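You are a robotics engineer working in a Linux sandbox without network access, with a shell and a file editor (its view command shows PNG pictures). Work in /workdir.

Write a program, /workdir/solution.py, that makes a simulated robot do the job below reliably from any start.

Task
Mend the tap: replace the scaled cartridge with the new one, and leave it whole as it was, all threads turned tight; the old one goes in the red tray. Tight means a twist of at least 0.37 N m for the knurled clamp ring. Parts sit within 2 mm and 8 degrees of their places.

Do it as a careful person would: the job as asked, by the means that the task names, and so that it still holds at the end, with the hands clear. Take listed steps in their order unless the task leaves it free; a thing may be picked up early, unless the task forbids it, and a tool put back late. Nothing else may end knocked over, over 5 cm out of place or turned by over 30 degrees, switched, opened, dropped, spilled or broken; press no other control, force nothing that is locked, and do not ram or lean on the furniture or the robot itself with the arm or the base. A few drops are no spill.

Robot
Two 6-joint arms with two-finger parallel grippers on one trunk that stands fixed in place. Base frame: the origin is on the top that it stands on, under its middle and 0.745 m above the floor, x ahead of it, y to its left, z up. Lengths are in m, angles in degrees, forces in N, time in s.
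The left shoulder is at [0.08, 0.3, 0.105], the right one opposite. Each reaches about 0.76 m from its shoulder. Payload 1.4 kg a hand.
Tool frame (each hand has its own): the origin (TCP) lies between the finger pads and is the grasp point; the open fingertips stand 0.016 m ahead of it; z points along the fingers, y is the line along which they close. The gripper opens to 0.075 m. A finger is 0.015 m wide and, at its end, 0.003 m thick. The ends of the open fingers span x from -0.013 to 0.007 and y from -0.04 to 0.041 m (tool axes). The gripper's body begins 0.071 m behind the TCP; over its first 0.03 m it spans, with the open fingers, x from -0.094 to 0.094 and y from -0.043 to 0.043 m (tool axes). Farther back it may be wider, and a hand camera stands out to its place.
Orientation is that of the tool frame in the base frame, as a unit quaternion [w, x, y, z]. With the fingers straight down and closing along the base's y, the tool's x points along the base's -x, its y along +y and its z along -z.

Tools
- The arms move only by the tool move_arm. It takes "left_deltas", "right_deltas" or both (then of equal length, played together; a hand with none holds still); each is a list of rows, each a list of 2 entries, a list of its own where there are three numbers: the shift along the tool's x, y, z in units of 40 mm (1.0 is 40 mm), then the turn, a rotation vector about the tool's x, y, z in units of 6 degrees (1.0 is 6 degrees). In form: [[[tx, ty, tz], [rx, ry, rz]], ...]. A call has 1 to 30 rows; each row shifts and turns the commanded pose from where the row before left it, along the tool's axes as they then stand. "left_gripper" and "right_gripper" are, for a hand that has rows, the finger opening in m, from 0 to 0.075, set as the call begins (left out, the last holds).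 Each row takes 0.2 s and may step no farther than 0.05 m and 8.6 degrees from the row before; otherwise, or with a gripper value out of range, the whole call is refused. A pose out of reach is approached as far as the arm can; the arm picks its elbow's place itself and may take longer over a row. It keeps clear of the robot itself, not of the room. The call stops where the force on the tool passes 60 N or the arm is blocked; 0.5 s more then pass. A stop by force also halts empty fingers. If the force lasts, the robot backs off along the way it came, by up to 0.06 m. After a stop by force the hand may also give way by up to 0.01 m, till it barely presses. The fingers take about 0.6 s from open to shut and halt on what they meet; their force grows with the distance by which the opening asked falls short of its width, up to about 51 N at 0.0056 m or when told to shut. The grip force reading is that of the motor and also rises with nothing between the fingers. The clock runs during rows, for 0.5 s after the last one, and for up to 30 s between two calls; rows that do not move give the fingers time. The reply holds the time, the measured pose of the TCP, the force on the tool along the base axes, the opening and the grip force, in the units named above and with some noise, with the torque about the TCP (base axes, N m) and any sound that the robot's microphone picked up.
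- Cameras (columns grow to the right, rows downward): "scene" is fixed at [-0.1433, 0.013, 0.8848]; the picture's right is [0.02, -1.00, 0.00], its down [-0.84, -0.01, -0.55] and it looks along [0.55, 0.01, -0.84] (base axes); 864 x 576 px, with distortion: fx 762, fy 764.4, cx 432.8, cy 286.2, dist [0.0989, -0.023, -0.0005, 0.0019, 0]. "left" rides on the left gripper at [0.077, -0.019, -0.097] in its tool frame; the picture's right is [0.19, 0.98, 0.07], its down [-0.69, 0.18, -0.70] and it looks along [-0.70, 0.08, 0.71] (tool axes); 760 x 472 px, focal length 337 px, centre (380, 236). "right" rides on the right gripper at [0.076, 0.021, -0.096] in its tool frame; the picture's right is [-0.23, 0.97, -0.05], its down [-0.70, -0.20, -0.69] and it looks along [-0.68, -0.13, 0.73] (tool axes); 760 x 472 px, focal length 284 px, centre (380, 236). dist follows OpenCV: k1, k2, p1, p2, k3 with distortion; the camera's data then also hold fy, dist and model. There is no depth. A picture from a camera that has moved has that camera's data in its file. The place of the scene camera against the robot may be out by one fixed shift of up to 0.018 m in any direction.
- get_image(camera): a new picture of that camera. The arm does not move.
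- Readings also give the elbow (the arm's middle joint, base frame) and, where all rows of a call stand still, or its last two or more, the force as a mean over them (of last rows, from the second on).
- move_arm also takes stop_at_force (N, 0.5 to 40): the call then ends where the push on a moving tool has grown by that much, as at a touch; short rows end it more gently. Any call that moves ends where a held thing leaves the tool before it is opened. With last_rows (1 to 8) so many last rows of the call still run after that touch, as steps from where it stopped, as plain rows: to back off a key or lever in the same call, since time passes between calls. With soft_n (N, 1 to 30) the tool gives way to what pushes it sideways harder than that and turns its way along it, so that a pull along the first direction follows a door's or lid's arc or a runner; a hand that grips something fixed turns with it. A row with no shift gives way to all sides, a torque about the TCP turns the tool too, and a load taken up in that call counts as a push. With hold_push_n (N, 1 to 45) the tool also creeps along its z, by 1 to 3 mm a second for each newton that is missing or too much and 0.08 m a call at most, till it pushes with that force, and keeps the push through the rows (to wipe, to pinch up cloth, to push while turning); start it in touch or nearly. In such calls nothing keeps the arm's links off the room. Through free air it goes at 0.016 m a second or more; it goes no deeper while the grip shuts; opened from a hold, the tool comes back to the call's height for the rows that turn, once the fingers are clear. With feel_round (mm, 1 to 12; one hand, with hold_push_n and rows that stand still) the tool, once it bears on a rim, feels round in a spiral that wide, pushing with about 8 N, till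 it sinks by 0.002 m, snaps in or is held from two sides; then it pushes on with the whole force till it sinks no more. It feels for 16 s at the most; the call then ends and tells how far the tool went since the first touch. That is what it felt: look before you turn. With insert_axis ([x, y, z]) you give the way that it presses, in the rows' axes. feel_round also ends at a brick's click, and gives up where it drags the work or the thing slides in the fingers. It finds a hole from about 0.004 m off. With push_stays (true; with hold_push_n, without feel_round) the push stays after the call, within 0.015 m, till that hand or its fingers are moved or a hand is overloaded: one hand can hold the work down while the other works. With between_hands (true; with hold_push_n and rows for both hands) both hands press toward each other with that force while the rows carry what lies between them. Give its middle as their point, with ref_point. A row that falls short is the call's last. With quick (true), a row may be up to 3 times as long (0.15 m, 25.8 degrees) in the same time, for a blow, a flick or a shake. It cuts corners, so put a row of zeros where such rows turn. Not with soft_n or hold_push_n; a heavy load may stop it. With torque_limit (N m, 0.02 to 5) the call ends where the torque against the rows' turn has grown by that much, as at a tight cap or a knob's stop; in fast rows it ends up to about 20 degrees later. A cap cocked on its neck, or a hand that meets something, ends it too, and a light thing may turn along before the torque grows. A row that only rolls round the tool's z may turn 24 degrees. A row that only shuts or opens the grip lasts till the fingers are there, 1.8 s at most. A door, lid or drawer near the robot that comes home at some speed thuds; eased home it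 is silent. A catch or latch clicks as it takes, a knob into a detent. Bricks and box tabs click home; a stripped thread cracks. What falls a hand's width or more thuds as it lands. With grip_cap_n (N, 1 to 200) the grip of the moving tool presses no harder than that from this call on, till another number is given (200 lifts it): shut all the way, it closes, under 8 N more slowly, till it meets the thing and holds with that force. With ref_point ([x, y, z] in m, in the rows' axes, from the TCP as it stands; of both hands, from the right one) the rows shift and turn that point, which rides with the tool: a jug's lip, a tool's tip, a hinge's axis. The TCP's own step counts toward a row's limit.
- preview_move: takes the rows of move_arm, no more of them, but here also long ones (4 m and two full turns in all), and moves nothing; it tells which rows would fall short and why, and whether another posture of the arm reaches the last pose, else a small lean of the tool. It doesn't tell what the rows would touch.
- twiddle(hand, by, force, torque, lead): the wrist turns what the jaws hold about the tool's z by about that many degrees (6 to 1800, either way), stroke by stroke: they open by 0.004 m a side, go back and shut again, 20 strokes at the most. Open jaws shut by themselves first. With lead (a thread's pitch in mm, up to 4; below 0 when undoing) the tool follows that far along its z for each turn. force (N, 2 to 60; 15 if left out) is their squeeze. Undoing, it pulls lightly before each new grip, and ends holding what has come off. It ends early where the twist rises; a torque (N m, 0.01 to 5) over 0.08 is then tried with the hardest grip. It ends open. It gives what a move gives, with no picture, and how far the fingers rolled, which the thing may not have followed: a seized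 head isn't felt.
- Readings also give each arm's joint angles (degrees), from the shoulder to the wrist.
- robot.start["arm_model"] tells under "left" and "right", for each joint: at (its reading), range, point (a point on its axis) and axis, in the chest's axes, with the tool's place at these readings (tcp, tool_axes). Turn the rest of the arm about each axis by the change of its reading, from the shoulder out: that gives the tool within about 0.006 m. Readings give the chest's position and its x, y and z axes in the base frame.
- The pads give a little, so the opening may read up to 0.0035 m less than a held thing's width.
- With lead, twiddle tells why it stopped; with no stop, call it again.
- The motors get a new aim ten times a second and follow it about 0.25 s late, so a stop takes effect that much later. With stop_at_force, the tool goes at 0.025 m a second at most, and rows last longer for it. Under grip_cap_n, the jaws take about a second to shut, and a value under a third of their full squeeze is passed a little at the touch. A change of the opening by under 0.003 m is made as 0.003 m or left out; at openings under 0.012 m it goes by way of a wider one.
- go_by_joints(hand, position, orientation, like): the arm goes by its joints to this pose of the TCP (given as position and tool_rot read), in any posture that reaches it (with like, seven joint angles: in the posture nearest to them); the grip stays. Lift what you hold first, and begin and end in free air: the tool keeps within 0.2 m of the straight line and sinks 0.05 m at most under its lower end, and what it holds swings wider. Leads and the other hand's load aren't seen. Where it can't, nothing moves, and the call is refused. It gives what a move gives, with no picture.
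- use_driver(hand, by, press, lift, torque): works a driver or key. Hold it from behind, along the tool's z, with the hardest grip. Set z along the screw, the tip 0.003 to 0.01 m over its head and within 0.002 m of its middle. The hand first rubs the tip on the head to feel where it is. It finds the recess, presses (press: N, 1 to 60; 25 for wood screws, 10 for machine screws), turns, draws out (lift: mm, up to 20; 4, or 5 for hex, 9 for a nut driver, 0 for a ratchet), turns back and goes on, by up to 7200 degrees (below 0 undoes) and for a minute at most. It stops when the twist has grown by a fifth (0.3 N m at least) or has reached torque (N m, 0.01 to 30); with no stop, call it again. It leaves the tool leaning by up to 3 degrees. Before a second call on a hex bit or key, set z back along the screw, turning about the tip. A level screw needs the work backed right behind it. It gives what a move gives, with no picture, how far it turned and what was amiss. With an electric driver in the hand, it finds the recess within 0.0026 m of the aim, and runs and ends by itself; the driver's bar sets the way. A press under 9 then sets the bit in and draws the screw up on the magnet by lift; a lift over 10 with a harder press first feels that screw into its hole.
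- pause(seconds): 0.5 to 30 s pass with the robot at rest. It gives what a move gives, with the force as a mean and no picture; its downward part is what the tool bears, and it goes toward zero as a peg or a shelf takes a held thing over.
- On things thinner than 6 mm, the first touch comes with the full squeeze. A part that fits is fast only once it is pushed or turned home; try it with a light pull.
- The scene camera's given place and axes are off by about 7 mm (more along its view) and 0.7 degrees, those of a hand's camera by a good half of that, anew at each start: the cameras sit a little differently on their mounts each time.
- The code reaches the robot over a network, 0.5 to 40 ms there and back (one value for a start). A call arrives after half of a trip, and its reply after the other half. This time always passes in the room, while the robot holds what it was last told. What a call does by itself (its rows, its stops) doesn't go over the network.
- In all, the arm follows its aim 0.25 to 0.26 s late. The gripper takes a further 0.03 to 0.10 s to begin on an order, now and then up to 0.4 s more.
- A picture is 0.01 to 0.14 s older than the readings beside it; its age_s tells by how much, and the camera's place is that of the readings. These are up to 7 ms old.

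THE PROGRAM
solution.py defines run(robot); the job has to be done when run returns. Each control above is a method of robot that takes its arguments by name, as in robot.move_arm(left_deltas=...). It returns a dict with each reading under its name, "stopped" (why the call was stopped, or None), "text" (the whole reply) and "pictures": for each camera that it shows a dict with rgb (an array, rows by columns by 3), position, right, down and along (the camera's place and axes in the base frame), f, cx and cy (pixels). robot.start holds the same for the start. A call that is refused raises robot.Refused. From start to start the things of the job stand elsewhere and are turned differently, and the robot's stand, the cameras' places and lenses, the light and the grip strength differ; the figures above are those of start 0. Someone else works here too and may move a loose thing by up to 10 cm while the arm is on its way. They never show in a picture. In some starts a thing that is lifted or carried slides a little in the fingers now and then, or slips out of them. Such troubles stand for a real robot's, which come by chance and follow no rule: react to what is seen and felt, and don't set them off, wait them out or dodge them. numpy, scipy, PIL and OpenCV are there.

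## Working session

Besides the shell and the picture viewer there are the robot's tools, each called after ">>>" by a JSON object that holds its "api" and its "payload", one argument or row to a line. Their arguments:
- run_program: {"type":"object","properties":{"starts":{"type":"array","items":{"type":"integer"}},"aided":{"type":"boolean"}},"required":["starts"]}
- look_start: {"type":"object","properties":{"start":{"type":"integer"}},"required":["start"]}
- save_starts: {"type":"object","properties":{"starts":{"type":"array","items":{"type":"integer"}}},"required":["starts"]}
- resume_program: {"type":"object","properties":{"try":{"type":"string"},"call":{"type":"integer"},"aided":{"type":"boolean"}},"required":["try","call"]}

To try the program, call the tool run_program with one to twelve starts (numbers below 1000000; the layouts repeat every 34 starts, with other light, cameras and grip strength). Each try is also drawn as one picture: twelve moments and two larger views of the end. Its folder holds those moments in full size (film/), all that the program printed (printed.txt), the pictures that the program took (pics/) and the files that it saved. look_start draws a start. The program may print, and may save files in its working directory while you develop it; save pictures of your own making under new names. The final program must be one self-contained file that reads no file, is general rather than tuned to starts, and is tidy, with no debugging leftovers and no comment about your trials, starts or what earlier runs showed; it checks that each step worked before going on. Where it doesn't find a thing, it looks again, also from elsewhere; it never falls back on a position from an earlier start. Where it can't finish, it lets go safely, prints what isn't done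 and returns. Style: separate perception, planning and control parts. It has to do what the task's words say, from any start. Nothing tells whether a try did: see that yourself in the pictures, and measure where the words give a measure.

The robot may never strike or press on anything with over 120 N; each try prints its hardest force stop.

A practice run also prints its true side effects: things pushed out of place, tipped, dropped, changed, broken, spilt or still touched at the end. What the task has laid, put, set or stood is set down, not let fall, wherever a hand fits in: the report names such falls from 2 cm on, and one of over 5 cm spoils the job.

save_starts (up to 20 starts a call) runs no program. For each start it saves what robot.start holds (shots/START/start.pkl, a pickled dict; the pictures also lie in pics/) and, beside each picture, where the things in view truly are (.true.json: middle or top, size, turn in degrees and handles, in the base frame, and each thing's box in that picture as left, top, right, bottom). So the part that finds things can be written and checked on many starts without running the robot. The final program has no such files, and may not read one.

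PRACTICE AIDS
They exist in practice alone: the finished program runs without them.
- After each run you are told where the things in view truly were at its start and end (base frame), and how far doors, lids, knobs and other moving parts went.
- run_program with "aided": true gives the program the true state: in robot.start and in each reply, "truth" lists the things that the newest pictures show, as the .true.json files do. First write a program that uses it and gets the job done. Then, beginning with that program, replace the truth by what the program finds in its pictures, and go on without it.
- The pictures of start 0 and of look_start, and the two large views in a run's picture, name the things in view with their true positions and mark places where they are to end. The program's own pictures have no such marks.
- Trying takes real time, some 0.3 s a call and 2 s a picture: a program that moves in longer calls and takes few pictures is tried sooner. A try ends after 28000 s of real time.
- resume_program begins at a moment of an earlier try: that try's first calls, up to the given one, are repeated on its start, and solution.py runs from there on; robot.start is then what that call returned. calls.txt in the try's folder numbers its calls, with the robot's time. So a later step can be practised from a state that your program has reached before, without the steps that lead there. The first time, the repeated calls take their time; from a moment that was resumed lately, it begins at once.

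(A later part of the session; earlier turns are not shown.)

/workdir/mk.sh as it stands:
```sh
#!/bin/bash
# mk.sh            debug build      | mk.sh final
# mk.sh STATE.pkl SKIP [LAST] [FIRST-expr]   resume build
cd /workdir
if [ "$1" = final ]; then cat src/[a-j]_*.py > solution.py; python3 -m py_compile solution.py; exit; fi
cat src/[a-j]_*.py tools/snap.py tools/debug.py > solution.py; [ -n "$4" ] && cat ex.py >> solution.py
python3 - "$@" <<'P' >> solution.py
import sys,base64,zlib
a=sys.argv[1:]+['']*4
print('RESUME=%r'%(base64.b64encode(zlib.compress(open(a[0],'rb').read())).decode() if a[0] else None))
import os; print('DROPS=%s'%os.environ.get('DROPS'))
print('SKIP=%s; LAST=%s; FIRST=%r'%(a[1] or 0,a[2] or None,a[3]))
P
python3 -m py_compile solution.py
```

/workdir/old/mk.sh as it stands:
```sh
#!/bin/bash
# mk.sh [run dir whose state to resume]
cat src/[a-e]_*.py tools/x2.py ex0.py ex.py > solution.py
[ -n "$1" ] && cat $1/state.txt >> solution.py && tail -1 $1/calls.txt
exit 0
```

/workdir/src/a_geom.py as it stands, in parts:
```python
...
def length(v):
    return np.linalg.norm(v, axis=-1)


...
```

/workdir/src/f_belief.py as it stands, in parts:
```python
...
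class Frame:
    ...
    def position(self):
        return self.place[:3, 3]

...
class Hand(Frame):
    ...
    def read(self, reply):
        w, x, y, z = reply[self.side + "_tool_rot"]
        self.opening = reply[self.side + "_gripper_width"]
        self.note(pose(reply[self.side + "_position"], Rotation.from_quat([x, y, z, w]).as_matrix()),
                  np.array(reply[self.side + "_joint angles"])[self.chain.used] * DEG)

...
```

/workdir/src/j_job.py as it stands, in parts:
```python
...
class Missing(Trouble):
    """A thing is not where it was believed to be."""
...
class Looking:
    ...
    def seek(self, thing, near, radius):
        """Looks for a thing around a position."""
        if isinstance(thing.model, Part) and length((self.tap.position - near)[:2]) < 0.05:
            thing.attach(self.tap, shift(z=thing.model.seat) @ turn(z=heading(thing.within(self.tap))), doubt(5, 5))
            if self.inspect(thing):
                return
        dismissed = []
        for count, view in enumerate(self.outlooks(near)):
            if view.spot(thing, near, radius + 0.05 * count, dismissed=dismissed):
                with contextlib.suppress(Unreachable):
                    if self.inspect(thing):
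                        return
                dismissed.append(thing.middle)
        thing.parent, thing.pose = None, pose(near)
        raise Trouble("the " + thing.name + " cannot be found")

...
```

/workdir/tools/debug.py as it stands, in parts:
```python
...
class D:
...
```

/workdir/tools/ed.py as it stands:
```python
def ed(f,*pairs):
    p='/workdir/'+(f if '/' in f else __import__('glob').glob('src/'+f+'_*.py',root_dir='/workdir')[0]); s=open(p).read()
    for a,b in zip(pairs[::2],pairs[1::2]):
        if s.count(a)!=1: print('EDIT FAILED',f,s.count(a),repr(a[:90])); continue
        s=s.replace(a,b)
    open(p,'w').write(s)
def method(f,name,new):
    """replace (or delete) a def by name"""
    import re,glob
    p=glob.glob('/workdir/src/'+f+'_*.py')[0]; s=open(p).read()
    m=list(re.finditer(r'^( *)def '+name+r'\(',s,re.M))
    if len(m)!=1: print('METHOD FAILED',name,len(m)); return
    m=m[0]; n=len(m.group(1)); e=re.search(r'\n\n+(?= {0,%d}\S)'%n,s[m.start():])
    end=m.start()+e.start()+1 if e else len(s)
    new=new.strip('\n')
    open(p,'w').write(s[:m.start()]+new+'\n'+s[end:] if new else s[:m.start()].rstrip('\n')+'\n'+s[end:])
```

```bash
cd /workdir && cat src/h_plan.py
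```

```text
# ======================================================================================
# Planning: where to grip, to look and to put things down, and how to get there
# ======================================================================================

def raised(T, height):
    return shift(z=height) @ T


def drawn(T, height, back=0.0):
    """A tool pose drawn out of a grip: upward in the plane of the fingers, and back toward the camera's side."""
    T = np.array(T)
    upward = unit(UP - T[..., :3, 1] * T[..., 2, 1:2])
    T[..., :3, 3] += upward * height + np.cross(upward, T[..., :3, 1]) * back
    return T


def lookout(grip):
    """From where the hand's camera sees what is to be gripped: above it, and the farther back the more it leans."""
    return drawn(grip, 45 * MM, np.clip(-66 * grip[..., 2, :1], 0, 25) * MM)


def grid(half, step):
    """Points on a level square around the origin."""
    marks = np.arange(-round(half / step), round(half / step) + 1) * step
    return np.array([(x, y, 0) for x in marks for y in marks], float)


def shortfall(value, wanted):
    """A cost that is one where the value is zero, and zero where it is as great as wanted."""
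    return np.maximum(1 - value / wanted, 0) ** 2


class Unreachable(Trouble):
    """The arm cannot take a pose that is needed."""


def cheapest(options, costs, purpose):
    best = int(np.argmin(costs))
    if not np.isfinite(costs[best]):
        raise Unreachable("no reachable pose to " + purpose)
    return options[best]


class Planner:
    LEAN = 22 * DEG  # the usual lean of the tool, at which the wedge of a finger points straight down
    UPRIGHT = 14 * DEG  # the greatest tilt at which a part is still taken by its proper grip
    TURNED = 2.0  # what it costs to put a round part back turned otherwise than it was

    def __init__(self, world):
        self.world = world

    def gap(self, points, ignore=()):
        """How far points are from the things that no hand holds."""
        gaps = self.world.from_trunk(points)
        for thing in self.world.things:
            if self.world.known(thing) and thing not in ignore and thing.parent not in self.world.hands:
                for solid in thing.model.bulk:
                    gaps = np.minimum(gaps, solid.distance(apply(inverse(thing.place @ solid.frame), points)))
        return gaps

    def clearance(self, hand, joints, opening=None, ignore=(), travelling=False):
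        """How near an arm comes to anything in each posture. In travel its load and fingertips count in full."""
        held = self.world.held_by(hand)
        load = apply(held.pose, held.model.hull) if held and travelling else np.zeros((0, 3))
        middles, radii = hand.balls(joints, opening, load=load)
        trunk, wrist = len(hand.bulk.trunk), hand.bulk.first_of_hand - 2

        def between(first, first_radii, second, second_radii):
            return (length(first[:, :, None] - second[:, None]) - first_radii[:, None] - second_radii).min((1, 2))

        other_middles, other_radii = next(other for other in self.world.hands if other is not hand).balls()
        as_read = hand.balls(joints - hand.offsets, opening, load=load)[0]
        from_itself = between(as_read[:, :trunk], radii[:trunk], as_read[:, wrist:], radii[wrist:])
        above = middles[..., 2] - radii - self.world.table.position[2] - Tray.FLOOR
        return np.min([(self.gap(middles[:, trunk:], ignore) - radii[trunk:]).min(1),
                       above[:, trunk:][:, travelling | (radii[trunk:] > 5 * MM)].min(1),
                       between(middles[:, trunk:], radii[trunk:], other_middles[None], other_radii) - 12 * MM,
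                       2 * (from_itself - 11 * MM)], 0)

    def is_hemmed_in(self, hand):
        return self.clearance(hand, hand.joints[None], travelling=True)[0] < 15 * MM

    def cost(self, hand, targets, opening=None, ignore=(), graze=0.0):
        """How awkward each tool pose is; infinite where it cannot be taken, even by grazing things so deep."""
        joints, short = hand.readings_for(targets)
        margin = np.minimum(hand.chain.margin(joints), (joints[:, 2] - hand.chain.low[2]) / 3 - 3 * DEG)
        costs = np.full(len(joints), np.inf)
        fine = np.flatnonzero((short < 0.3 * MM) & (margin > 2 * DEG))
        if len(fine):
            clearance = self.clearance(hand, joints[fine], opening, ignore)
            overlap = np.maximum(2 * MM - clearance, 0)
            costs[fine] = (2 * shortfall(margin[fine], 10 * DEG) + 0.2 * joints[fine, 5] ** 2
                           + sum(3 * shortfall(length(joints[fine] - bad), 50 * DEG) for bad in hand.troubled)
                           + np.where(overlap <= graze, 4 * shortfall(clearance, 25 * MM) + overlap / MM, np.inf))
        return costs.reshape(np.shape(targets)[:-2])

    def route(self, hand, target, opening=None):
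        """Joint readings along a clear way to a tool pose."""
        (goal,), (short,) = hand.readings_for(target)
        if short > 1 * MM or hand.chain.margin(goal) < 0:
            raise Unreachable("a pose is out of reach")

        def detour(joints, height, inward):
            T = hand.chain.forward(joints)
            away = (T[:3, 3] - hand.chain.foot) * [1, 1, 0]
            T = pose(UP * height + unit(away) * np.clip(0.27 - length(away), -inward, inward)) @ T
            return hand.chain.solve(T, joints, 2 * DEG, 0.03)[0][0] if height or inward else joints

        def rated(corners):
            way = np.vstack([np.linspace(a, b, int(np.abs(b - a).max() / (4 * DEG)) + 2)
                             for a, b in zip(corners, corners[1:])])
            gone = np.r_[0, np.cumsum(np.abs(np.diff(way, axis=0)) @ [0.3, 0.2, 0.2, 0.1, 0.1, 0.08])]
            clearance = self.clearance(hand, way, opening, travelling=True)
            wanted = np.min([clearance[0] + 0.15 * gone, clearance[-1] + 0.15 * (gone[-1] - gone), 0 * gone + 0.028], 0)
            return np.max(wanted - clearance), gone[-1], way

        heights = (0, 0.04, 0.09, 0.15)
        ways = [rated([hand.joints, goal])]
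        for first, last, inward in sorted(itertools.product(heights, heights, (0, 0.1)), key=sum)[1:]:
            if ways[-1][0] < 4 * MM:
                break
            ways.append(rated([hand.joints, detour(hand.joints, first, inward), detour(goal, last, inward), goal]))
        return min(ways, key=lambda way: max(way[0], 4 * MM) + 0.01 * way[1])[2]

    def rest(self, hand, outward=20 * DEG):
        """A raised pose, turned away from the other arm."""
        direction = outward * np.sign(hand.chain.foot[1])
        return pose(hand.chain.foot) @ turn(z=direction) @ shift(0.25, 0, 0.2) @ leaning(0, self.LEAN)

    def viewpoint(self, hand, point, distance, leans=(0, 12, 24), ignore=(), rate=lambda rays: 0.0):
        """A tool pose whose camera sees a point past the fingertips. rate gives a cost for each line of sight."""
        ray = np.array([-np.sin(22 * DEG), 0, np.cos(22 * DEG)])
        choices = np.array(list(itertools.product(range(0, 360, 15), leans, (1, 0.8, 1.4)))) * [DEG, DEG, 1]
        options = np.array([pose(point) @ leaning(angle, lean) @ pose(-hand.camera.pose[:3, 3] - share * distance * ray)
                            for angle, lean, share in choices])
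        rays = options[:, :3, :3] @ ray
        sights = point - rays[:, None] * np.linspace(0.03, distance, 10)[:, None]
        blocked = np.clip(1 - self.gap(sights, ignore).min(1) / 0.02, 0, 2)
        costs = self.cost(hand, options, OPEN) + 3 * blocked + rate(rays) + 20 * (choices[:, 2] - 1) ** 2
        return cheapest(options, costs + 15 * shortfall(options[:, 2, 3], 0.09), "look from")

    def close_up(self, hand, thing, earlier):
        """A viewpoint near a thing, unlike the earlier lines of sight. A round part shows best along its axis."""
        def rate(rays):
            return (sum(6 * np.exp(-6 * length(rays - ray) ** 2) for ray in earlier)
                    + (not thing.model.period) * 8 * shortfall(np.abs(rays @ thing.place[:3, 2]), 0.8))

        return self.viewpoint(hand, thing.middle, 0.14 + 2.5 * thing.model.size, (0, 12, 24, 36),
                              self.world.members(thing), rate)

    def hold(self, hand):
        """Where the shut fingers press on the tap's plate, rolled so that the hand stays low."""
        tap = self.world.tap
        outward = bearing(tap.position - hand.chain.foot)
        other = bearing(tap.position - self.world.left.chain.foot)
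        choices = np.array(list(itertools.product(range(-40, 41, 10), (46, 52), (90, -90)))) * DEG
        options = [pose(tap.position + UP * PLATE_TOP) @ turn(z=outward + aside) @ shift(-41 * MM) @ leaning(0, lean)
                   @ turn(z=roll) @ inverse(FINGERTIP) for aside, lean, roll in choices]
        costs = self.cost(hand, [T @ shift(z=-25 * MM) for T in options], 0.0)
        costs += self.cost(hand, options, 0.0, self.world.members(tap)) + 2 * np.cos(outward + choices[:, 0] - other)
        costs += 3 * choices[:, 0] ** 2 - 4 * choices[:, 1] - 0.3 * choices[:, 2]
        return cheapest(options, costs, "hold the tap")

    def on_tap(self):
        return [thing for thing in self.world.things if self.world.tap in (thing, thing.parent)]

    def cost_on_tap(self, part, grips):
        """What it costs the left hand to slide a part on or off the tap with each of the grips."""
        seated = self.world.tap.place @ shift(z=part.model.seat) @ np.array(grips)
        costs = sum(self.cost(self.world.left, shift(z=height) @ seated, part.model.width + 0.02, self.on_tap())
                    for height in (0, part.model.lift + 15 * MM))
        return np.where((seated[..., 2, 0] < -0.15) & (seated[..., 2, 2] < -0.7), costs, np.inf)

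    def cost_to_pick(self, hand, part, grips, width=None):
        targets = part.place @ np.array(grips)
        ignore = self.on_tap() if part.parent is self.world.tap else [part]
        opening, graze = min((width or part.model.width) + 0.02, OPEN), 7 * MM * bool(width)
        return (self.cost(hand, targets, opening, ignore, graze)
                + 0.5 * self.cost(hand, lookout(targets), OPEN, ignore))

    def grips(self, part):
        """The grips of a part by lean and direction, as they are taken and as they end up, and a cost for each."""
        model, leans = part.model, np.array([-26, -14, -2, 6, 14, 22, 30, 39]) * DEG
        taken, final = (np.array([[model.grip(direction, lean) for direction in directions] for lean in leans])
                        for directions in (model.directions, model.squared(model.directions)))
        askew = np.abs(model.directions - model.squared(model.directions))
        return taken, final, 6 * (leans[:, None] - self.LEAN) ** 2 + askew * (200 if part.seated else 12)

    def can_pick(self, hand, part):
        """Whether a part stands so that the hand can take it by its proper grip."""
        return tilt(part.place) < self.UPRIGHT and np.isfinite(self.cost_to_pick(hand, part, self.grips(part)[0])).any()

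    def makeshift(self, hand, part):
        """A grip for a part that lies anyhow, with which it can best be turned upright: its cost, pose and width."""
        options, level = [(np.inf, None, None)], np.array([np.sin(6 * DEG), 0, np.cos(6 * DEG)])
        for (grips, width, cost), depth in itertools.product(part.model.makeshift, np.array([8, 5, 2, 0, -2]) * MM):
            tools = part.place @ grips @ shift(z=depth)
            corners = np.array([(x, y, 14, 1 / MM) for x in (-4, 7) for y in np.array([-1, 1]) * (width / MM / 2 + 13)])
            above = (tools @ corners.T * MM)[:, 2].min(1) - self.world.floor(part.middle)
            grips = (grips @ shift(z=depth))[(tools[:, 2, 2] < -0.7) & (tools[:, 2, 0] < 0.55) & (above > 3.5 * MM)]
            if len(grips):
                askew, tilted = (part.place @ grips)[:, 2, 1], np.arccos(np.clip(-grips[:, 2, :3] @ level, -1, 1))
                costs = (self.cost_to_pick(hand, part, grips, width) + 12 * askew ** 2 - 200 * depth
                         + 9 * np.maximum(tilted - 32 * DEG, 0) + cost)
                options.append((costs.min(), grips[costs.argmin()], width))
        return min(options, key=lambda option: option[0])

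    def grip_anyhow(self, hand, part):
        """Like the next two, this gives the tool's pose in the part's frame, and the width if the grip is makeshift."""
        cost, grip, width = self.makeshift(hand, part)
        return cheapest([(grip, width)], [cost], "grip the " + part.name)

    def grip_to_remove(self, hand, part):
        grips, _, costs = self.grips(part)
        costs = costs + self.cost_to_pick(hand, part, grips)
        if part.parent is self.world.tap:
            costs += self.cost_on_tap(part, grips)
        return cheapest(grips.reshape(-1, 4, 4), costs.ravel(), "grip the " + part.name), None

    def grip_to_fit(self, hand, part):
        """A grip for a standing part, if possible one with which it can go on the tap."""
        grips, final, costs = self.grips(part)
        later = self.cost_on_tap(part, final)
        if not part.model.period:
            later = np.minimum(later, later.min(1, keepdims=True) + self.TURNED)
        costs = costs + np.minimum(later, 10) + self.cost_to_pick(hand, part, grips)
        return cheapest(grips.reshape(-1, 4, 4), costs.ravel(), "grip the " + part.name), None

    def fitting_turn(self, part):
        """By how much a held part is best turned against the tap, or None if it cannot go on as it is held."""
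        angles = np.zeros(1) if part.model.period else part.model.directions
        costs = self.cost_on_tap(part, [turn(z=angle) @ inverse(part.pose) for angle in angles])
        costs += self.TURNED * (angles != 0)
        fits = np.isfinite(costs.min()) and part.parent is self.world.left and not part.makeshift
        return angles[np.argmin(costs)] if fits else None

    def press(self, part):
        """The left tool's pose on the tap with the fingertips on a part's crown, such that the wrist bears little."""
        hand, model, (height, width) = self.world.left, part.model, np.array(part.model.crown) * MM
        grips = [model.grip(angle * DEG, lean * DEG) for angle in range(0, 360, 10) for lean in (16, 22, 28, 36)]
        options = drawn(grips, model.seat + height - model.tips + 4 * MM, -3 * MM)
        targets = raised(self.world.tap.place @ options, 12 * MM)
        levers = hand.chain.slopes(hand.readings_for(targets)[0])[1][:, 2, 3:]
        costs = self.cost(hand, targets, width, self.on_tap()) + 50 * length(levers)
        return cheapest(options, costs, "press on the " + part.name)

    def stroke(self, longest=170 * DEG):
        """The lean, and the lowest and highest direction, between which the left hand can turn the ring."""
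        ring, hand, step = self.world.ring, self.world.left, 5 * DEG
        ahead = bearing(-apply(inverse(self.world.tap.place), hand.chain.foot))
        angles = ahead + np.arange(-19, 20) * step
        options = []
        for lean in (16 * DEG, self.LEAN, 28 * DEG):
            grips = np.array([ring.model.grip(angle, lean) for angle in angles])
            costs = self.cost(hand, self.world.tap.place @ shift(z=ring.model.seat + 10 * MM) @ grips, OPEN,
                              self.on_tap())
            for first, last in itertools.combinations(range(len(angles)), 2):
                if 5 <= last - first <= round(longest / step):
                    options.append((costs[first:last + 1].max() - 0.12 * (last - first) + abs(lean - 18 * DEG),
                                    lean, angles[first], angles[last]))
        return cheapest(options, [option[0] for option in options], "turn the ring")[1:]

    def crowding(self, part, points, rim=0.0):
        """What it costs that sets of a part's points come near other things, or near the wall of a tray."""
        room = self.gap(points, [part]).min(1) - rim
        elbow_room = self.gap(points, [part, self.world.grey_tray, self.world.red_tray]).min(1) - rim
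        return np.where(room > 7 * MM, 2 * shortfall(room, 25 * MM) + 4 * shortfall(elbow_room, 70 * MM), np.inf)

    def attitudes(self, part):
        """How a held part may be put down, best first: upright, so that it rights itself, or on its side."""
        axis = np.array(part.model.roll_axis or part.pose[1, :3] * [1, 1, 0], float)
        axis = unit(axis) * (1 if np.cross(UP, part.pose[2, :3]) @ axis > 0 else -1)
        angles = [*np.arange(0, part.model.righting + DEG, 10 * DEG), *np.arange(90, 126, 7) * DEG]
        return [turn(*axis * angle) for angle in angles[:None if part.makeshift else 1]]

    def spots(self, hand, part, positions, position_costs):
        """Poses of a held part at the given positions, and what each costs."""
        positions = np.c_[positions[:, :2], self.world.floor(positions)]
        hull, grip = part.model.hull, inverse(part.pose)
        position_costs = position_costs + self.crowding(part, positions[:, None] + [UP * 5 * MM, UP * 60 * MM],
                                                        length(hull[hull[:, 2] < 5 * MM, :2]).max())
        chosen, result = np.argsort(position_costs)[:80:3 if part.makeshift else 1], []
        for attitude in self.attitudes(part):
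            lift = raised(attitude, -part.model.lowest(attitude))
            places = np.array([pose(position) @ turn(z=angle) @ lift
                               for position in positions[chosen] for angle in np.arange(18) * 20 * DEG])
            costs = (np.repeat(position_costs[chosen], 18) + 5 * tilt(attitude)
                     + self.cost(hand, places @ grip, min(part.width + 0.025, OPEN), [part]))
            best = np.argsort(costs)[:300]
            places, costs = places[best], costs[best]
            costs += self.crowding(part, np.array([apply(T, hull) for T in places]))
            costs += 0.3 * sum(self.cost(hand, above, OPEN, [part])
                               for above in (raised(places @ grip, 45 * MM), lookout(places @ grip)))
            result.append((places, costs))
        return map(np.concatenate, zip(*result))

    def tray_spot(self, hand, part, holding_joints):
        """Where in the red tray to stand a held part, clear of the arm that holds the tap; None if out of reach."""
        tray, (middles, radii) = self.world.red_tray, self.world.right.balls(holding_joints, 0.0)
        positions = apply(tray.place, grid(33 * MM, 11 * MM))
        room = (length(positions[:, None] + UP * part.model.tips - middles) - radii).min(1)
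        costs = 10 * length(positions - tray.position) + 9 * shortfall(room, 0.06)
        places, costs = self.spots(hand, part, positions, costs)
        return places[np.argmin(costs)] if np.isfinite(costs.min()) else None

    def parking(self, hand, part, taker):
        """Where to stand a held part until a hand takes it again: between the things, where there is surely table."""
        world, tray, foot = self.world, self.world.grey_tray, taker.chain.foot
        corners = np.vstack([apply(tray.place, grid(1, 1) * [*tray.model.half, 0]),
                             apply(world.tap.place, grid(55 * MM, 55 * MM)), world.left.chain.foot, np.zeros(3)])
        sides, positions = ConvexHull(corners[:, :2]).equations, apply(tray.place, grid(0.48, 16 * MM))
        positions = positions[(positions[:, :2] @ sides[:, :2].T + sides[:, 2]).max(1) < 0]
        costs = sum(7 * np.log(length((positions - user.chain.foot)[:, :2]) / 0.29) ** 2 for user in (hand, taker))
        places, costs = self.spots(hand, part, positions, costs + (world.inside(tray, positions) < 0))
        as_on_tap = heading(world.tap.place) - bearing(world.tap.position - foot) + bearing(places[:, :3, 3] - foot)
        costs -= (1.5 if part.model.period else 0.5) * np.cos(bearing(places[:, :3, 0]) - as_on_tap)
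        return cheapest(places, costs, "put the " + part.name + " down")
```

```bash
cd /workdir && python3 - <<'P'
exec(open('tools/ed.py').read())
ed('j','length((self.tap.position - near)[:2]) < 0.05:','length((self.tap.position - near)[:2]) < 0.1:')
ed('j','"""Looks for a thing around a position."""\n        if isinstance','"""Looks for a thing around a position. A part that was lost by the tap may have fallen back on to it."""\n        if isinstance')
P
cat ex.py; cat > ex.py <<'P'
def ex(j,name):
    if not getattr(D,'did',0):
        D.did=1; raise Missing(getattr(j.world,name))
P
./mk.sh runs/055_start59/state_130.pkl 4 10 "[('x',ex,j,'old')]" && echo ok
```

```text
def ex(j,name):
    w=j.world
    if getattr(j,'once',0): return
    j.once=1
    raise Missing(getattr(w,name))
ok
```

>>> {"api": "resume_program", "payload": {
  "try": "055_start59",
  "call": 130,
  "aided": true
}}

```text
start 59: the program ran to its end; ended at 636 s after 294 calls; force stops 0; side effects: none; picture: runs/056_start59/film.png
truly, at the start (base frame, m): spare basin mixer middle [0.307, 0.082, 0.051], turned -139.0 degrees; new cartridge middle [0.379, 0.29, 0.029], turned 140.0 degrees; dome cover middle [0.328, 0.057, 0.112], turned -139.0 degrees; mixer lever middle [0.306, 0.082, 0.148], turned -139.0 degrees; lever plug middle [0.328, 0.057, 0.158], turned -139.0 degrees; red tray top [0.194, -0.087, -0.005], turned -168.0 degrees; orange t-shirt middle [0.351, -0.222, 0.013], its own corners (two of the hem, then the upper outer ends) [[0.404, -0.24, -0.006], [0.344, -0.223, -0.007], [0.371, -0.155, -0.008], [0.303, -0.335, -0.007]], the middle of its top edge [0.294, -0.215, -0.007], 22% lying open; grey spares tray middle [0.471, 0.245, -0.003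], turned -136.0 degrees; red tray middle [0.194, -0.087, 0.005], turned -168.0 degrees; mixer leaflet middle [0.648, 0.064, 0.124], turned -129.0 degrees
truly, at the end (base frame, m): spare basin mixer middle [0.308, 0.084, 0.051], turned -138.0 degrees; dome cover middle [0.329, 0.06, 0.112], turned -139.0 degrees; mixer lever middle [0.307, 0.085, 0.148], turned -139.0 degrees; lever plug middle [0.329, 0.06, 0.158], turned -139.0 degrees; scaled cartridge middle [0.214, -0.103, 0.029], turned -157.0 degrees; red tray top [0.194, -0.087, -0.005], turned -168.0 degrees; orange t-shirt middle [0.351, -0.222, 0.013], its own corners (two of the hem, then the upper outer ends) [[0.404, -0.24, -0.006], [0.344, -0.223, -0.007], [0.371, -0.155, -0.008], [0.303, -0.335, -0.007]], the middle of its top edge [0.294, -0.215, -0.007], 22% lying open; grey spares tray middle [0.471, 0.245, -0.003], turned -136.0 degrees; red tray middle [0.194, -0.087, 0.005], turned -168.0 degrees
Trouble: the old cartridge is not where it was
The tap is mended.
```

```bash
cd /workdir && ./mk.sh final && cp -r src bak/src_ctx12a && wc solution.py && awk 'length>120' solution.py | wc -l && grep -n -i "truth\|pickle\|open(\|say(\|debug\|TODO\|start [0-9]\|run [0-9]" solution.py; head -30 solution.py
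```

```text
  2487  14824 127863 solution.py
0
"""Mends a basin mixer: takes it apart, swaps the cartridge and puts it together again.

The left hand does the work. The right hand holds the tap down and watches from the side. Everything is
found by fitting models to the edges in the pictures, and one Kalman filter keeps what is known about the
things, the cameras and the errors of the arms.
"""
import contextlib
import copy
import itertools

import cv2
import numpy as np
from scipy import ndimage
from scipy.spatial import ConvexHull
from scipy.spatial.transform import Rotation

MM = 0.001
DEG = np.pi / 180
UP = np.array([0.0, 0.0, 1.0])


class Trouble(Exception):
    """A step did not work."""


# ======================================================================================
# Geometry: a pose is a 4 x 4 matrix, in metres and radians
# ======================================================================================

def rotation(vector):
```

>>> {"api": "run_program", "payload": {
  "starts": [240,241,242,243,244,245,246,247,248,249,250,251]
}}

```text
start 240: the program ran to its end; ended at 531 s after 356 calls; force stops 0; side effects: none; picture: runs/057_start240/film.png
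truly, at the start (base frame, m): spare basin mixer middle [0.334, 0.132, 0.051], turned -115.0 degrees; new cartridge middle [0.219, 0.317, 0.029], turned -60.0 degrees; dome cover middle [0.363, 0.118, 0.111], turned -115.0 degrees; mixer lever middle [0.333, 0.133, 0.148], turned -115.0 degrees; lever plug middle [0.363, 0.118, 0.158], turned -115.0 degrees; mixer leaflet middle [0.544, 0.254, 0.123], turned -84.0 degrees; grey spares tray middle [0.271, 0.372, -0.003], turned -77.0 degrees; red tray middle [0.316, -0.099, 0.005], turned -74.0 degrees; orange t-shirt middle [0.534, -0.066, 0.013], its own corners (two of the hem, then the upper outer ends) [[0.583, -0.041, -0.006], [0.53, -0.072, -0.008], [0.498, -0.006, -0.008], [0.583, -0.179, -0.008]], the middle of its top edge [0.49, -0.103, -0.007], 22% lying open
truly, at the end (base frame, m): spare basin mixer middle [0.334, 0.132, 0.051], turned -115.0 degrees; dome cover middle [0.363, 0.118, 0.111], turned -115.0 degrees; mixer lever middle [0.333, 0.133, 0.148], turned -116.0 degrees; lever plug middle [0.363, 0.118, 0.158], turned -116.0 degrees; scaled cartridge middle [0.313, -0.127, 0.029], turned -131.0 degrees; red tray top [0.316, -0.099, -0.005], turned -74.0 degrees; grey spares tray middle [0.271, 0.372, -0.003], turned -77.0 degrees; mixer leaflet middle [0.544, 0.254, 0.123], turned -84.0 degrees; red tray middle [0.316, -0.099, 0.005], turned -74.0 degrees; orange t-shirt middle [0.534, -0.066, 0.013], its own corners (two of the hem, then the upper outer ends) [[0.583, -0.041, -0.006], [0.53, -0.072, -0.008], [0.498, -0.006, -0.008], [0.583, -0.179, -0.008]], the middle of its top edge [0.49, -0.103, -0.007], 22% lying open
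The tap is mended.

start 241: the program ran to its end; ended at 574 s after 373 calls; force stops 0; side effects: none; picture: runs/057_start241/film.png
truly, at the start (base frame, m): spare basin mixer middle [0.36, 0.126, 0.053], turned -84.0 degrees; new cartridge middle [0.24, 0.309, 0.031], turned -108.0 degrees; dome cover middle [0.392, 0.129, 0.114], turned -84.0 degrees; mixer lever middle [0.359, 0.126, 0.15], turned -84.0 degrees; lever plug middle [0.392, 0.129, 0.16], turned -84.0 degrees; red tray top [0.342, -0.089, -0.003], turned -94.0 degrees; grey spares tray middle [0.301, 0.375, -0.001], turned -87.0 degrees; mixer leaflet middle [0.589, 0.242, 0.126], turned -90.0 degrees; red tray middle [0.342, -0.089, 0.007], turned -94.0 degrees; orange t-shirt middle [0.559, -0.079, 0.015], its own corners (two of the hem, then the upper outer ends) [[0.61, -0.057, -0.004], [0.555, -0.085, -0.005], [0.528, -0.016, -0.006], [0.6, -0.195, -0.005]], the middle of its top edge [0.513, -0.113, -0.005], 22% lying open
truly, at the end (base frame, m): spare basin mixer middle [0.36, 0.126, 0.053], turned -84.0 degrees; dome cover middle [0.392, 0.129, 0.114], turned -83.0 degrees; mixer lever middle [0.359, 0.126, 0.15], turned -84.0 degrees; lever plug middle [0.392, 0.129, 0.16], turned -84.0 degrees; scaled cartridge middle [0.339, -0.086, 0.031], turned -140.0 degrees; red tray top [0.342, -0.089, -0.003], turned -94.0 degrees; grey spares tray middle [0.301, 0.375, -0.001], turned -87.0 degrees; mixer leaflet middle [0.589, 0.242, 0.126], turned -90.0 degrees; red tray middle [0.342, -0.089, 0.007], turned -94.0 degrees; orange t-shirt middle [0.559, -0.079, 0.015], its own corners (two of the hem, then the upper outer ends) [[0.61, -0.057, -0.004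], [0.555, -0.085, -0.005], [0.528, -0.016, -0.006], [0.6, -0.195, -0.005]], the middle of its top edge [0.513, -0.113, -0.005], 22% lying open
The tap is mended.

start 242: the program ran to its end; ended at 533 s after 359 calls; force stops 0; side effects: none; picture: runs/057_start242/film.png
truly, at the start (base frame, m): spare basin mixer middle [0.257, 0.004, 0.056], turned -133.0 degrees; new cartridge middle [0.331, 0.178, 0.034], turned -121.0 degrees; dome cover middle [0.28, -0.018, 0.117], turned -133.0 degrees; mixer lever middle [0.256, 0.005, 0.153], turned -133.0 degrees; lever plug middle [0.28, -0.018, 0.163], turned -133.0 degrees; red tray top [0.17, -0.161, 0.0], turned -142.0 degrees; orange t-shirt middle [0.307, -0.302, 0.018], its own corners (two of the hem, then the upper outer ends) [[0.36, -0.319, -0.001], [0.3, -0.304, -0.002], [0.324, -0.235, -0.003], [0.262, -0.417, -0.002]], the middle of its top edge [0.25, -0.298, -0.002], 22% lying open; grey spares tray middle [0.412, 0.184, 0.002], turned -110.0 degrees; red tray middle [0.17, -0.161, 0.01], turned -142.0 degrees; mixer leaflet middle [0.551, -0.08, 0.129], turned -134.0 degrees
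truly, at the end (base frame, m): spare basin mixer middle [0.257, 0.006, 0.056], turned -131.0 degrees; dome cover middle [0.281, -0.015, 0.117], turned -132.0 degrees; mixer lever middle [0.256, 0.006, 0.153], turned -130.0 degrees; lever plug middle [0.281, -0.015, 0.163], turned -130.0 degrees; scaled cartridge middle [0.185, -0.16, 0.034], turned -161.0 degrees; red tray top [0.17, -0.161, 0.0], turned -142.0 degrees; orange t-shirt middle [0.307, -0.302, 0.018], its own corners (two of the hem, then the upper outer ends) [[0.36, -0.319, -0.001], [0.3, -0.304, -0.002], [0.324, -0.235, -0.003], [0.262, -0.417, -0.002]], the middle of its top edge [0.25, -0.298, -0.002], 22% lying open; grey spares tray middle [0.412, 0.184, 0.002], turned -110.0 degrees; red tray middle [0.17, -0.161, 0.01], turned -142.0 degrees; mixer leaflet middle [0.551, -0.08, 0.129], turned -134.0 degrees
The tap is mended.

start 243: the program ran to its end; ended at 559 s after 384 calls; force stops 0; side effects: none; picture: runs/057_start243/film.png
truly, at the start (base frame, m): spare basin mixer middle [0.219, 0.19, 0.054], turned -95.0 degrees; new cartridge middle [0.185, 0.355, 0.032], turned -102.0 degrees; dome cover middle [0.251, 0.187, 0.115], turned -95.0 degrees; mixer lever middle [0.218, 0.19, 0.151], turned -95.0 degrees; lever plug middle [0.251, 0.187, 0.161], turned -95.0 degrees; red tray top [0.315, -0.016, -0.002], turned -78.0 degrees; mixer leaflet middle [0.526, 0.36, 0.127], turned -89.0 degrees; grey spares tray middle [0.27, 0.4, 0.0], turned -85.0 degrees; red tray middle [0.315, -0.016, 0.008], turned -78.0 degrees; orange t-shirt middle [0.543, 0.004, 0.016], its own corners (two of the hem, then the upper outer ends) [[0.591, 0.031, -0.003],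 [0.54, -0.002, -0.004], [0.506, 0.063, -0.005], [0.596, -0.107, -0.004]], the middle of its top edge [0.501, -0.034, -0.004], 22% lying open
truly, at the end (base frame, m): spare basin mixer middle [0.219, 0.191, 0.054], turned -93.0 degrees; dome cover middle [0.251, 0.189, 0.115], turned -93.0 degrees; mixer lever middle [0.218, 0.19, 0.151], turned -92.0 degrees; lever plug middle [0.251, 0.189, 0.161], turned -92.0 degrees; scaled cartridge middle [0.312, -0.014, 0.032], turned -140.0 degrees; red tray top [0.315, -0.016, -0.002], turned -78.0 degrees; grey spares tray middle [0.27, 0.4, 0.0], turned -85.0 degrees; mixer leaflet middle [0.526, 0.36, 0.127], turned -89.0 degrees; red tray middle [0.315, -0.016, 0.008], turned -78.0 degrees
The tap is mended.

start 244: the program ran to its end; ended at 682 s after 273 calls; force stops 0; side effects: none; picture: runs/057_start244/film.png
truly, at the start (base frame, m): spare basin mixer middle [0.179, 0.116, 0.057], turned -76.0 degrees; new cartridge middle [0.247, 0.303, 0.035], turned 134.0 degrees; dome cover middle [0.21, 0.124, 0.117], turned -76.0 degrees; mixer lever middle [0.178, 0.116, 0.154], turned -76.0 degrees; lever plug middle [0.21, 0.124, 0.163], turned -76.0 degrees; red tray top [0.296, -0.058, 0.001], turned -101.0 degrees; grey spares tray middle [0.31, 0.339, 0.003], turned -88.0 degrees; mixer leaflet middle [0.556, 0.257, 0.129], turned -94.0 degrees; orange t-shirt middle [0.522, -0.073, 0.018], its own corners (two of the hem, then the upper outer ends) [[0.573, -0.051, 0.0], [0.518, -0.079, -0.002], [0.491, -0.011, -0.002], [0.563, -0.189, -0.002]], the middle of its top edge [0.476, -0.107, -0.002], 22% lying open; red tray middle [0.296, -0.058, 0.011], turned -101.0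 degrees
truly, at the end (base frame, m): spare basin mixer middle [0.179, 0.116, 0.057], turned -76.0 degrees; new cartridge middle [0.129, 0.299, 0.015], turned 86.0 degrees; knurled clamp ring middle [0.275, 0.386, 0.009], turned 92.0 degrees; mixer lever middle [0.345, 0.307, 0.017], turned -20.0 degrees; lever plug middle [0.357, 0.338, 0.027], turned -20.0 degrees; scaled cartridge middle [0.291, -0.07, 0.035], turned -60.0 degrees; red tray top [0.296, -0.058, 0.001], turned -101.0 degrees; grey spares tray middle [0.31, 0.339, 0.003], turned -88.0 degrees; mixer leaflet middle [0.556, 0.257, 0.129], turned -94.0 degrees; red tray middle [0.296, -0.058, 0.011], turned -101.0 degrees; orange t-shirt middle [0.522, -0.073, 0.018], its own corners (two of the hem, then the upper outer ends) [[0.573, -0.051, 0.0], [0.518, -0.079, -0.002], [0.491, -0.011, -0.002], [0.563, -0.189, -0.002]], the middle of its top edge [0.476, -0.107, -0.002], 22% lying open
Trouble: the new cartridge slipped out of the fingers
Trouble: the new cartridge cannot be found
Trouble: the new cartridge cannot be found
Trouble: the new cartridge cannot be found
Trouble: the new cartridge cannot be found
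Trouble: the new cartridge cannot be found
Trouble: the new cartridge cannot be found
Trouble: the new cartridge cannot be found
Stopped: the new cartridge cannot be found
Not done: fit the new cartridge; screw the clamp ring tight; put on the dome; put on the lever; check that the old cartridge is still in the red tray

start 245: the program ran to its end; ended at 559 s after 378 calls; force stops 0; side effects: none; picture: runs/057_start245/film.png
truly, at the start (base frame, m): spare basin mixer middle [0.332, 0.11, 0.051], turned -99.0 degrees; new cartridge middle [0.264, 0.315, 0.029], turned 122.0 degrees; dome cover middle [0.364, 0.105, 0.112], turned -99.0 degrees; mixer lever middle [0.331, 0.11, 0.148], turned -99.0 degrees; lever plug middle [0.364, 0.105, 0.158], turned -99.0 degrees; grey spares tray middle [0.351, 0.36, -0.003], turned -92.0 degrees; mixer leaflet middle [0.608, 0.337, 0.124], turned -93.0 degrees; red tray middle [0.388, -0.069, 0.005], turned -76.0 degrees; orange t-shirt middle [0.579, -0.089, 0.013], its own corners (two of the hem, then the upper outer ends) [[0.631, -0.069, -0.006], [0.575, -0.095, -0.007], [0.551, -0.025, -0.008], [0.615, -0.207, -0.007]], the middle of its top edge [0.531, -0.121, -0.007], 22% lying open
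truly, at the end (base frame, m): spare basin mixer middle [0.333, 0.11, 0.051], turned -98.0 degrees; dome cover middle [0.364, 0.106, 0.112], turned -97.0 degrees; mixer lever middle [0.331, 0.11, 0.148], turned -98.0 degrees; lever plug middle [0.364, 0.106, 0.158], turned -98.0 degrees; scaled cartridge middle [0.372, -0.091, 0.029], turned -141.0 degrees; red tray top [0.388, -0.069, -0.005], turned -76.0 degrees; grey spares tray middle [0.351, 0.36, -0.003], turned -92.0 degrees; mixer leaflet middle [0.608, 0.337, 0.124], turned -93.0 degrees; red tray middle [0.388, -0.069, 0.005], turned -76.0 degrees
The tap is mended.

start 246: the program ran to its end; ended at 536 s after 364 calls; force stops 0; side effects: none; picture: runs/057_start246/film.png
truly, at the start (base frame, m): spare basin mixer middle [0.371, 0.102, 0.052], turned -68.0 degrees; new cartridge middle [0.234, 0.296, 0.03], turned -72.0 degrees; dome cover middle [0.4, 0.114, 0.113], turned -68.0 degrees; mixer lever middle [0.369, 0.101, 0.149], turned -68.0 degrees; lever plug middle [0.4, 0.114, 0.159], turned -68.0 degrees; red tray top [0.37, -0.106, -0.004], turned -138.0 degrees; grey spares tray middle [0.329, 0.328, -0.002], turned -90.0 degrees; mixer leaflet middle [0.593, 0.217, 0.125], turned -85.0 degrees; red tray middle [0.37, -0.106, 0.006], turned -138.0 degrees; orange t-shirt middle [0.599, -0.097, 0.014], its own corners (two of the hem, then the upper outer ends) [[0.647, -0.07, -0.005], [0.595, -0.103, -0.006], [0.561, -0.038, -0.007], [0.652, -0.208, -0.006]], the middle of its top edge [0.556, -0.136, -0.006], 22% lying open
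truly, at the end (base frame, m): spare basin mixer middle [0.371, 0.101, 0.052], turned -64.0 degrees; dome cover middle [0.4, 0.115, 0.113], turned -69.0 degrees; mixer lever middle [0.37, 0.1, 0.149], turned -64.0 degrees; lever plug middle [0.4, 0.115, 0.159], turned -64.0 degrees; grey spares tray middle [0.329, 0.328, -0.002], turned -90.0 degrees; red tray middle [0.37, -0.106, 0.006], turned -138.0 degrees; mixer leaflet middle [0.593, 0.217, 0.125], turned -85.0 degrees
The tap is mended.

start 247: the program ran to its end; ended at 588 s after 398 calls; force stops 0; side effects: none; picture: runs/057_start247/film.png
truly, at the start (base frame, m): spare basin mixer middle [0.287, 0.059, 0.059], turned -88.0 degrees; new cartridge middle [0.224, 0.291, 0.037], turned 72.0 degrees; dome cover middle [0.319, 0.06, 0.119], turned -88.0 degrees; mixer lever middle [0.286, 0.059, 0.156], turned -88.0 degrees; lever plug middle [0.319, 0.06, 0.165], turned -88.0 degrees; red tray top [0.272, -0.092, 0.003], turned -104.0 degrees; grey spares tray middle [0.308, 0.311, 0.005], turned -102.0 degrees; mixer leaflet middle [0.542, 0.193, 0.131], turned -98.0 degrees; orange t-shirt middle [0.489, -0.15, 0.02], its own corners (two of the hem, then the upper outer ends) [[0.541, -0.133, 0.002], [0.484, -0.156, 0.0], [0.463, -0.085, 0.0], [0.519, -0.27, 0.0]], the middle of its top edge [0.44, -0.18, 0.0], 22% lying open; red tray middle [0.272, -0.092, 0.013], turned -104.0 degrees
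truly, at the end (base frame, m): spare basin mixer middle [0.287, 0.059, 0.059], turned -88.0 degrees; dome cover middle [0.319, 0.06, 0.119], turned -89.0 degrees; mixer lever middle [0.286, 0.059, 0.156], turned -88.0 degrees; lever plug middle [0.319, 0.06, 0.165], turned -88.0 degrees; scaled cartridge middle [0.257, -0.1, 0.037], turned -61.0 degrees; red tray top [0.272, -0.092, 0.003], turned -104.0 degrees; grey spares tray middle [0.308, 0.311, 0.005], turned -102.0 degrees; mixer leaflet middle [0.542, 0.193, 0.131], turned -98.0 degrees; red tray middle [0.272, -0.092, 0.013], turned -104.0 degrees; orange t-shirt middle [0.489, -0.15, 0.02], its own corners (two of the hem, then the upper outer ends) [[0.541, -0.133, 0.002], [0.484, -0.156, 0.0], [0.463, -0.085, 0.0], [0.519, -0.27, 0.0]], the middle of its top edge [0.44, -0.18, 0.0], 22% lying open
The tap is mended.

start 248: the program ran to its end; ended at 544 s after 369 calls; force stops 0; side effects: none; picture: runs/057_start248/film.png
truly, at the start (base frame, m): spare basin mixer middle [0.236, 0.049, 0.051], turned -91.0 degrees; new cartridge middle [0.251, 0.216, 0.029], turned -26.0 degrees; dome cover middle [0.268, 0.048, 0.112], turned -91.0 degrees; mixer lever middle [0.235, 0.049, 0.148], turned -91.0 degrees; lever plug middle [0.268, 0.048, 0.158], turned -91.0 degrees; red tray top [0.321, -0.14, -0.005], turned -76.0 degrees; mixer leaflet middle [0.557, 0.28, 0.124], turned -90.0 degrees; grey spares tray middle [0.301, 0.268, -0.003], turned -86.0 degrees; red tray middle [0.321, -0.14, 0.005], turned -76.0 degrees; orange t-shirt middle [0.558, -0.159, 0.013], its own corners (two of the hem, then the upper outer ends) [[0.608, -0.135, -0.006], [0.554, -0.165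, -0.007], [0.525, -0.097, -0.008], [0.604, -0.273, -0.007]], the middle of its top edge [0.513, -0.194, -0.007], 22% lying open
truly, at the end (base frame, m): spare basin mixer middle [0.236, 0.049, 0.051], turned -91.0 degrees; dome cover middle [0.268, 0.049, 0.112], turned -91.0 degrees; mixer lever middle [0.235, 0.049, 0.148], turned -90.0 degrees; lever plug middle [0.268, 0.049, 0.158], turned -90.0 degrees; scaled cartridge middle [0.308, -0.153, 0.029], turned -61.0 degrees; red tray top [0.321, -0.14, -0.005], turned -76.0 degrees; grey spares tray middle [0.301, 0.268, -0.003], turned -86.0 degrees; mixer leaflet middle [0.557, 0.28, 0.124], turned -90.0 degrees; red tray middle [0.321, -0.14, 0.005], turned -76.0 degrees; orange t-shirt middle [0.558, -0.159, 0.013], its own corners (two of the hem, then the upper outer ends) [[0.608, -0.135, -0.006], [0.554, -0.165, -0.007], [0.525, -0.097, -0.008], [0.604, -0.273, -0.007]], the middle of its top edge [0.513, -0.194, -0.007], 22% lying open
The tap is mended.

start 249: the program ran to its end; ended at 581 s after 375 calls; force stops 0; side effects: none; picture: runs/057_start249/film.png
truly, at the start (base frame, m): spare basin mixer middle [0.19, 0.005, 0.055], turned -95.0 degrees; new cartridge middle [0.219, 0.167, 0.033], turned -89.0 degrees; dome cover middle [0.222, 0.002, 0.116], turned -95.0 degrees; mixer lever middle [0.188, 0.005, 0.152], turned -95.0 degrees; lever plug middle [0.222, 0.002, 0.162], turned -95.0 degrees; red tray top [0.301, -0.161, -0.001], turned -65.0 degrees; mixer leaflet middle [0.533, 0.196, 0.128], turned -86.0 degrees; grey spares tray middle [0.284, 0.206, 0.001], turned -90.0 degrees; red tray middle [0.301, -0.161, 0.009], turned -65.0 degrees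; orange t-shirt middle [0.524, -0.168, 0.017], its own corners (two of the hem, then the upper outer ends) [[0.573, -0.143, -0.002], [0.52, -0.174, -0.003], [0.488, -0.108, -0.004], [0.572, -0.281, -0.003]], the middle of its top edge [0.48, -0.205, -0.003], 22% lying open
truly, at the end (base frame, m): spare basin mixer middle [0.19, 0.006, 0.055], turned -95.0 degrees; dome cover middle [0.222, 0.004, 0.116], turned -95.0 degrees; mixer lever middle [0.189, 0.006, 0.152], turned -94.0 degrees; lever plug middle [0.222, 0.004, 0.162], turned -94.0 degrees; scaled cartridge middle [0.313, -0.143, 0.033], turned -39.0 degrees; red tray top [0.301, -0.161, -0.001], turned -65.0 degrees; grey spares tray middle [0.284, 0.206, 0.001], turned -90.0 degrees; red tray middle [0.301, -0.161, 0.009], turned -65.0 degrees; mixer leaflet middle [0.533, 0.196, 0.128], turned -86.0 degrees; orange t-shirt middle [0.524, -0.168, 0.017], its own corners (two of the hem, then the upper outer ends) [[0.573, -0.143, -0.002], [0.52, -0.174, -0.003], [0.488, -0.108, -0.004], [0.572, -0.281, -0.003]], the middle of its top edge [0.48, -0.205, -0.003], 22% lying open
The tap is mended.

start 250: the program ran to its end; ended at 550 s after 374 calls; force stops 0; side effects: none; picture: runs/057_start250/film.png
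truly, at the start (base frame, m): spare basin mixer middle [0.276, 0.122, 0.058], turned -62.0 degrees; new cartridge middle [0.29, 0.304, 0.036], turned -89.0 degrees; dome cover middle [0.305, 0.137, 0.119], turned -62.0 degrees; mixer lever middle [0.275, 0.122, 0.155], turned -62.0 degrees; lever plug middle [0.305, 0.137, 0.165], turned -62.0 degrees; red tray top [0.344, -0.085, 0.002], turned -88.0 degrees; grey spares tray middle [0.359, 0.335, 0.004], turned -101.0 degrees; mixer leaflet middle [0.597, 0.242, 0.131], turned -96.0 degrees; red tray middle [0.344, -0.085, 0.012], turned -88.0 degrees; orange t-shirt middle [0.566, -0.106, 0.02], its own corners (two of the hem, then the upper outer ends) [[0.618, -0.088, 0.001], [0.561, -0.111, 0.0], [0.54, -0.041, -0.001], [0.598, -0.224, 0.0]], the middle of its top edge [0.517, -0.136, 0.0], 22% lying open
truly, at the end (base frame, m): spare basin mixer middle [0.276, 0.122, 0.058], turned -62.0 degrees; dome cover middle [0.305, 0.137, 0.119], turned -62.0 degrees; mixer lever middle [0.275, 0.122, 0.155], turned -62.0 degrees; lever plug middle [0.305, 0.137, 0.165], turned -62.0 degrees; scaled cartridge middle [0.341, -0.081, 0.036], turned -59.0 degrees; red tray top [0.344, -0.085, 0.002], turned -88.0 degrees; grey spares tray middle [0.359, 0.335, 0.004], turned -101.0 degrees; red tray middle [0.344, -0.085, 0.012], turned -88.0 degrees; mixer leaflet middle [0.597, 0.242, 0.131], turned -96.0 degrees; orange t-shirt middle [0.566, -0.106, 0.02], its own corners (two of the hem, then the upper outer ends) [[0.618, -0.088, 0.001], [0.561, -0.111, 0.0], [0.54, -0.041, -0.001], [0.598, -0.224, 0.0]], the middle of its top edge [0.517, -0.136, 0.0], 22% lying open
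The tap is mended.

start 251: the program ran to its end; ended at 663 s after 409 calls; force stops 0; side effects: none; picture: runs/057_start251/film.png
truly, at the start (base frame, m): spare basin mixer middle [0.281, 0.102, 0.057], turned -94.0 degrees; new cartridge middle [0.263, 0.301, 0.035], turned -44.0 degrees; dome cover middle [0.313, 0.099, 0.118], turned -94.0 degrees; mixer lever middle [0.28, 0.102, 0.154], turned -94.0 degrees; lever plug middle [0.313, 0.099, 0.164], turned -94.0 degrees; red tray top [0.367, -0.102, 0.001], turned -79.0 degrees; grey spares tray middle [0.316, 0.326, 0.003], turned -101.0 degrees; mixer leaflet middle [0.608, 0.271, 0.13], turned -84.0 degrees; red tray middle [0.367, -0.102, 0.011], turned -79.0 degrees; orange t-shirt middle [0.603, -0.081, 0.019], its own corners (two of the hem, then the upper outer ends) [[0.651, -0.054, 0.0], [0.6, -0.088, -0.001], [0.565, -0.023, -0.002], [0.657, -0.192, -0.001]], the middle of its top edge [0.561, -0.121, -0.001], 22% lying open
truly, at the end (base frame, m): spare basin mixer middle [0.282, 0.103, 0.057], turned -95.0 degrees; dome cover middle [0.314, 0.1, 0.118], turned -94.0 degrees; mixer lever middle [0.281, 0.103, 0.154], turned -95.0 degrees; lever plug middle [0.314, 0.1, 0.164], turned -95.0 degrees; scaled cartridge middle [0.366, -0.102, 0.035], turned -139.0 degrees; red tray top [0.367, -0.102, 0.001], turned -79.0 degrees; grey spares tray middle [0.316, 0.326, 0.003], turned -101.0 degrees; red tray middle [0.367, -0.102, 0.011], turned -79.0 degrees; mixer leaflet middle [0.608, 0.271, 0.13], turned -84.0 degrees
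The tap is mended.
```

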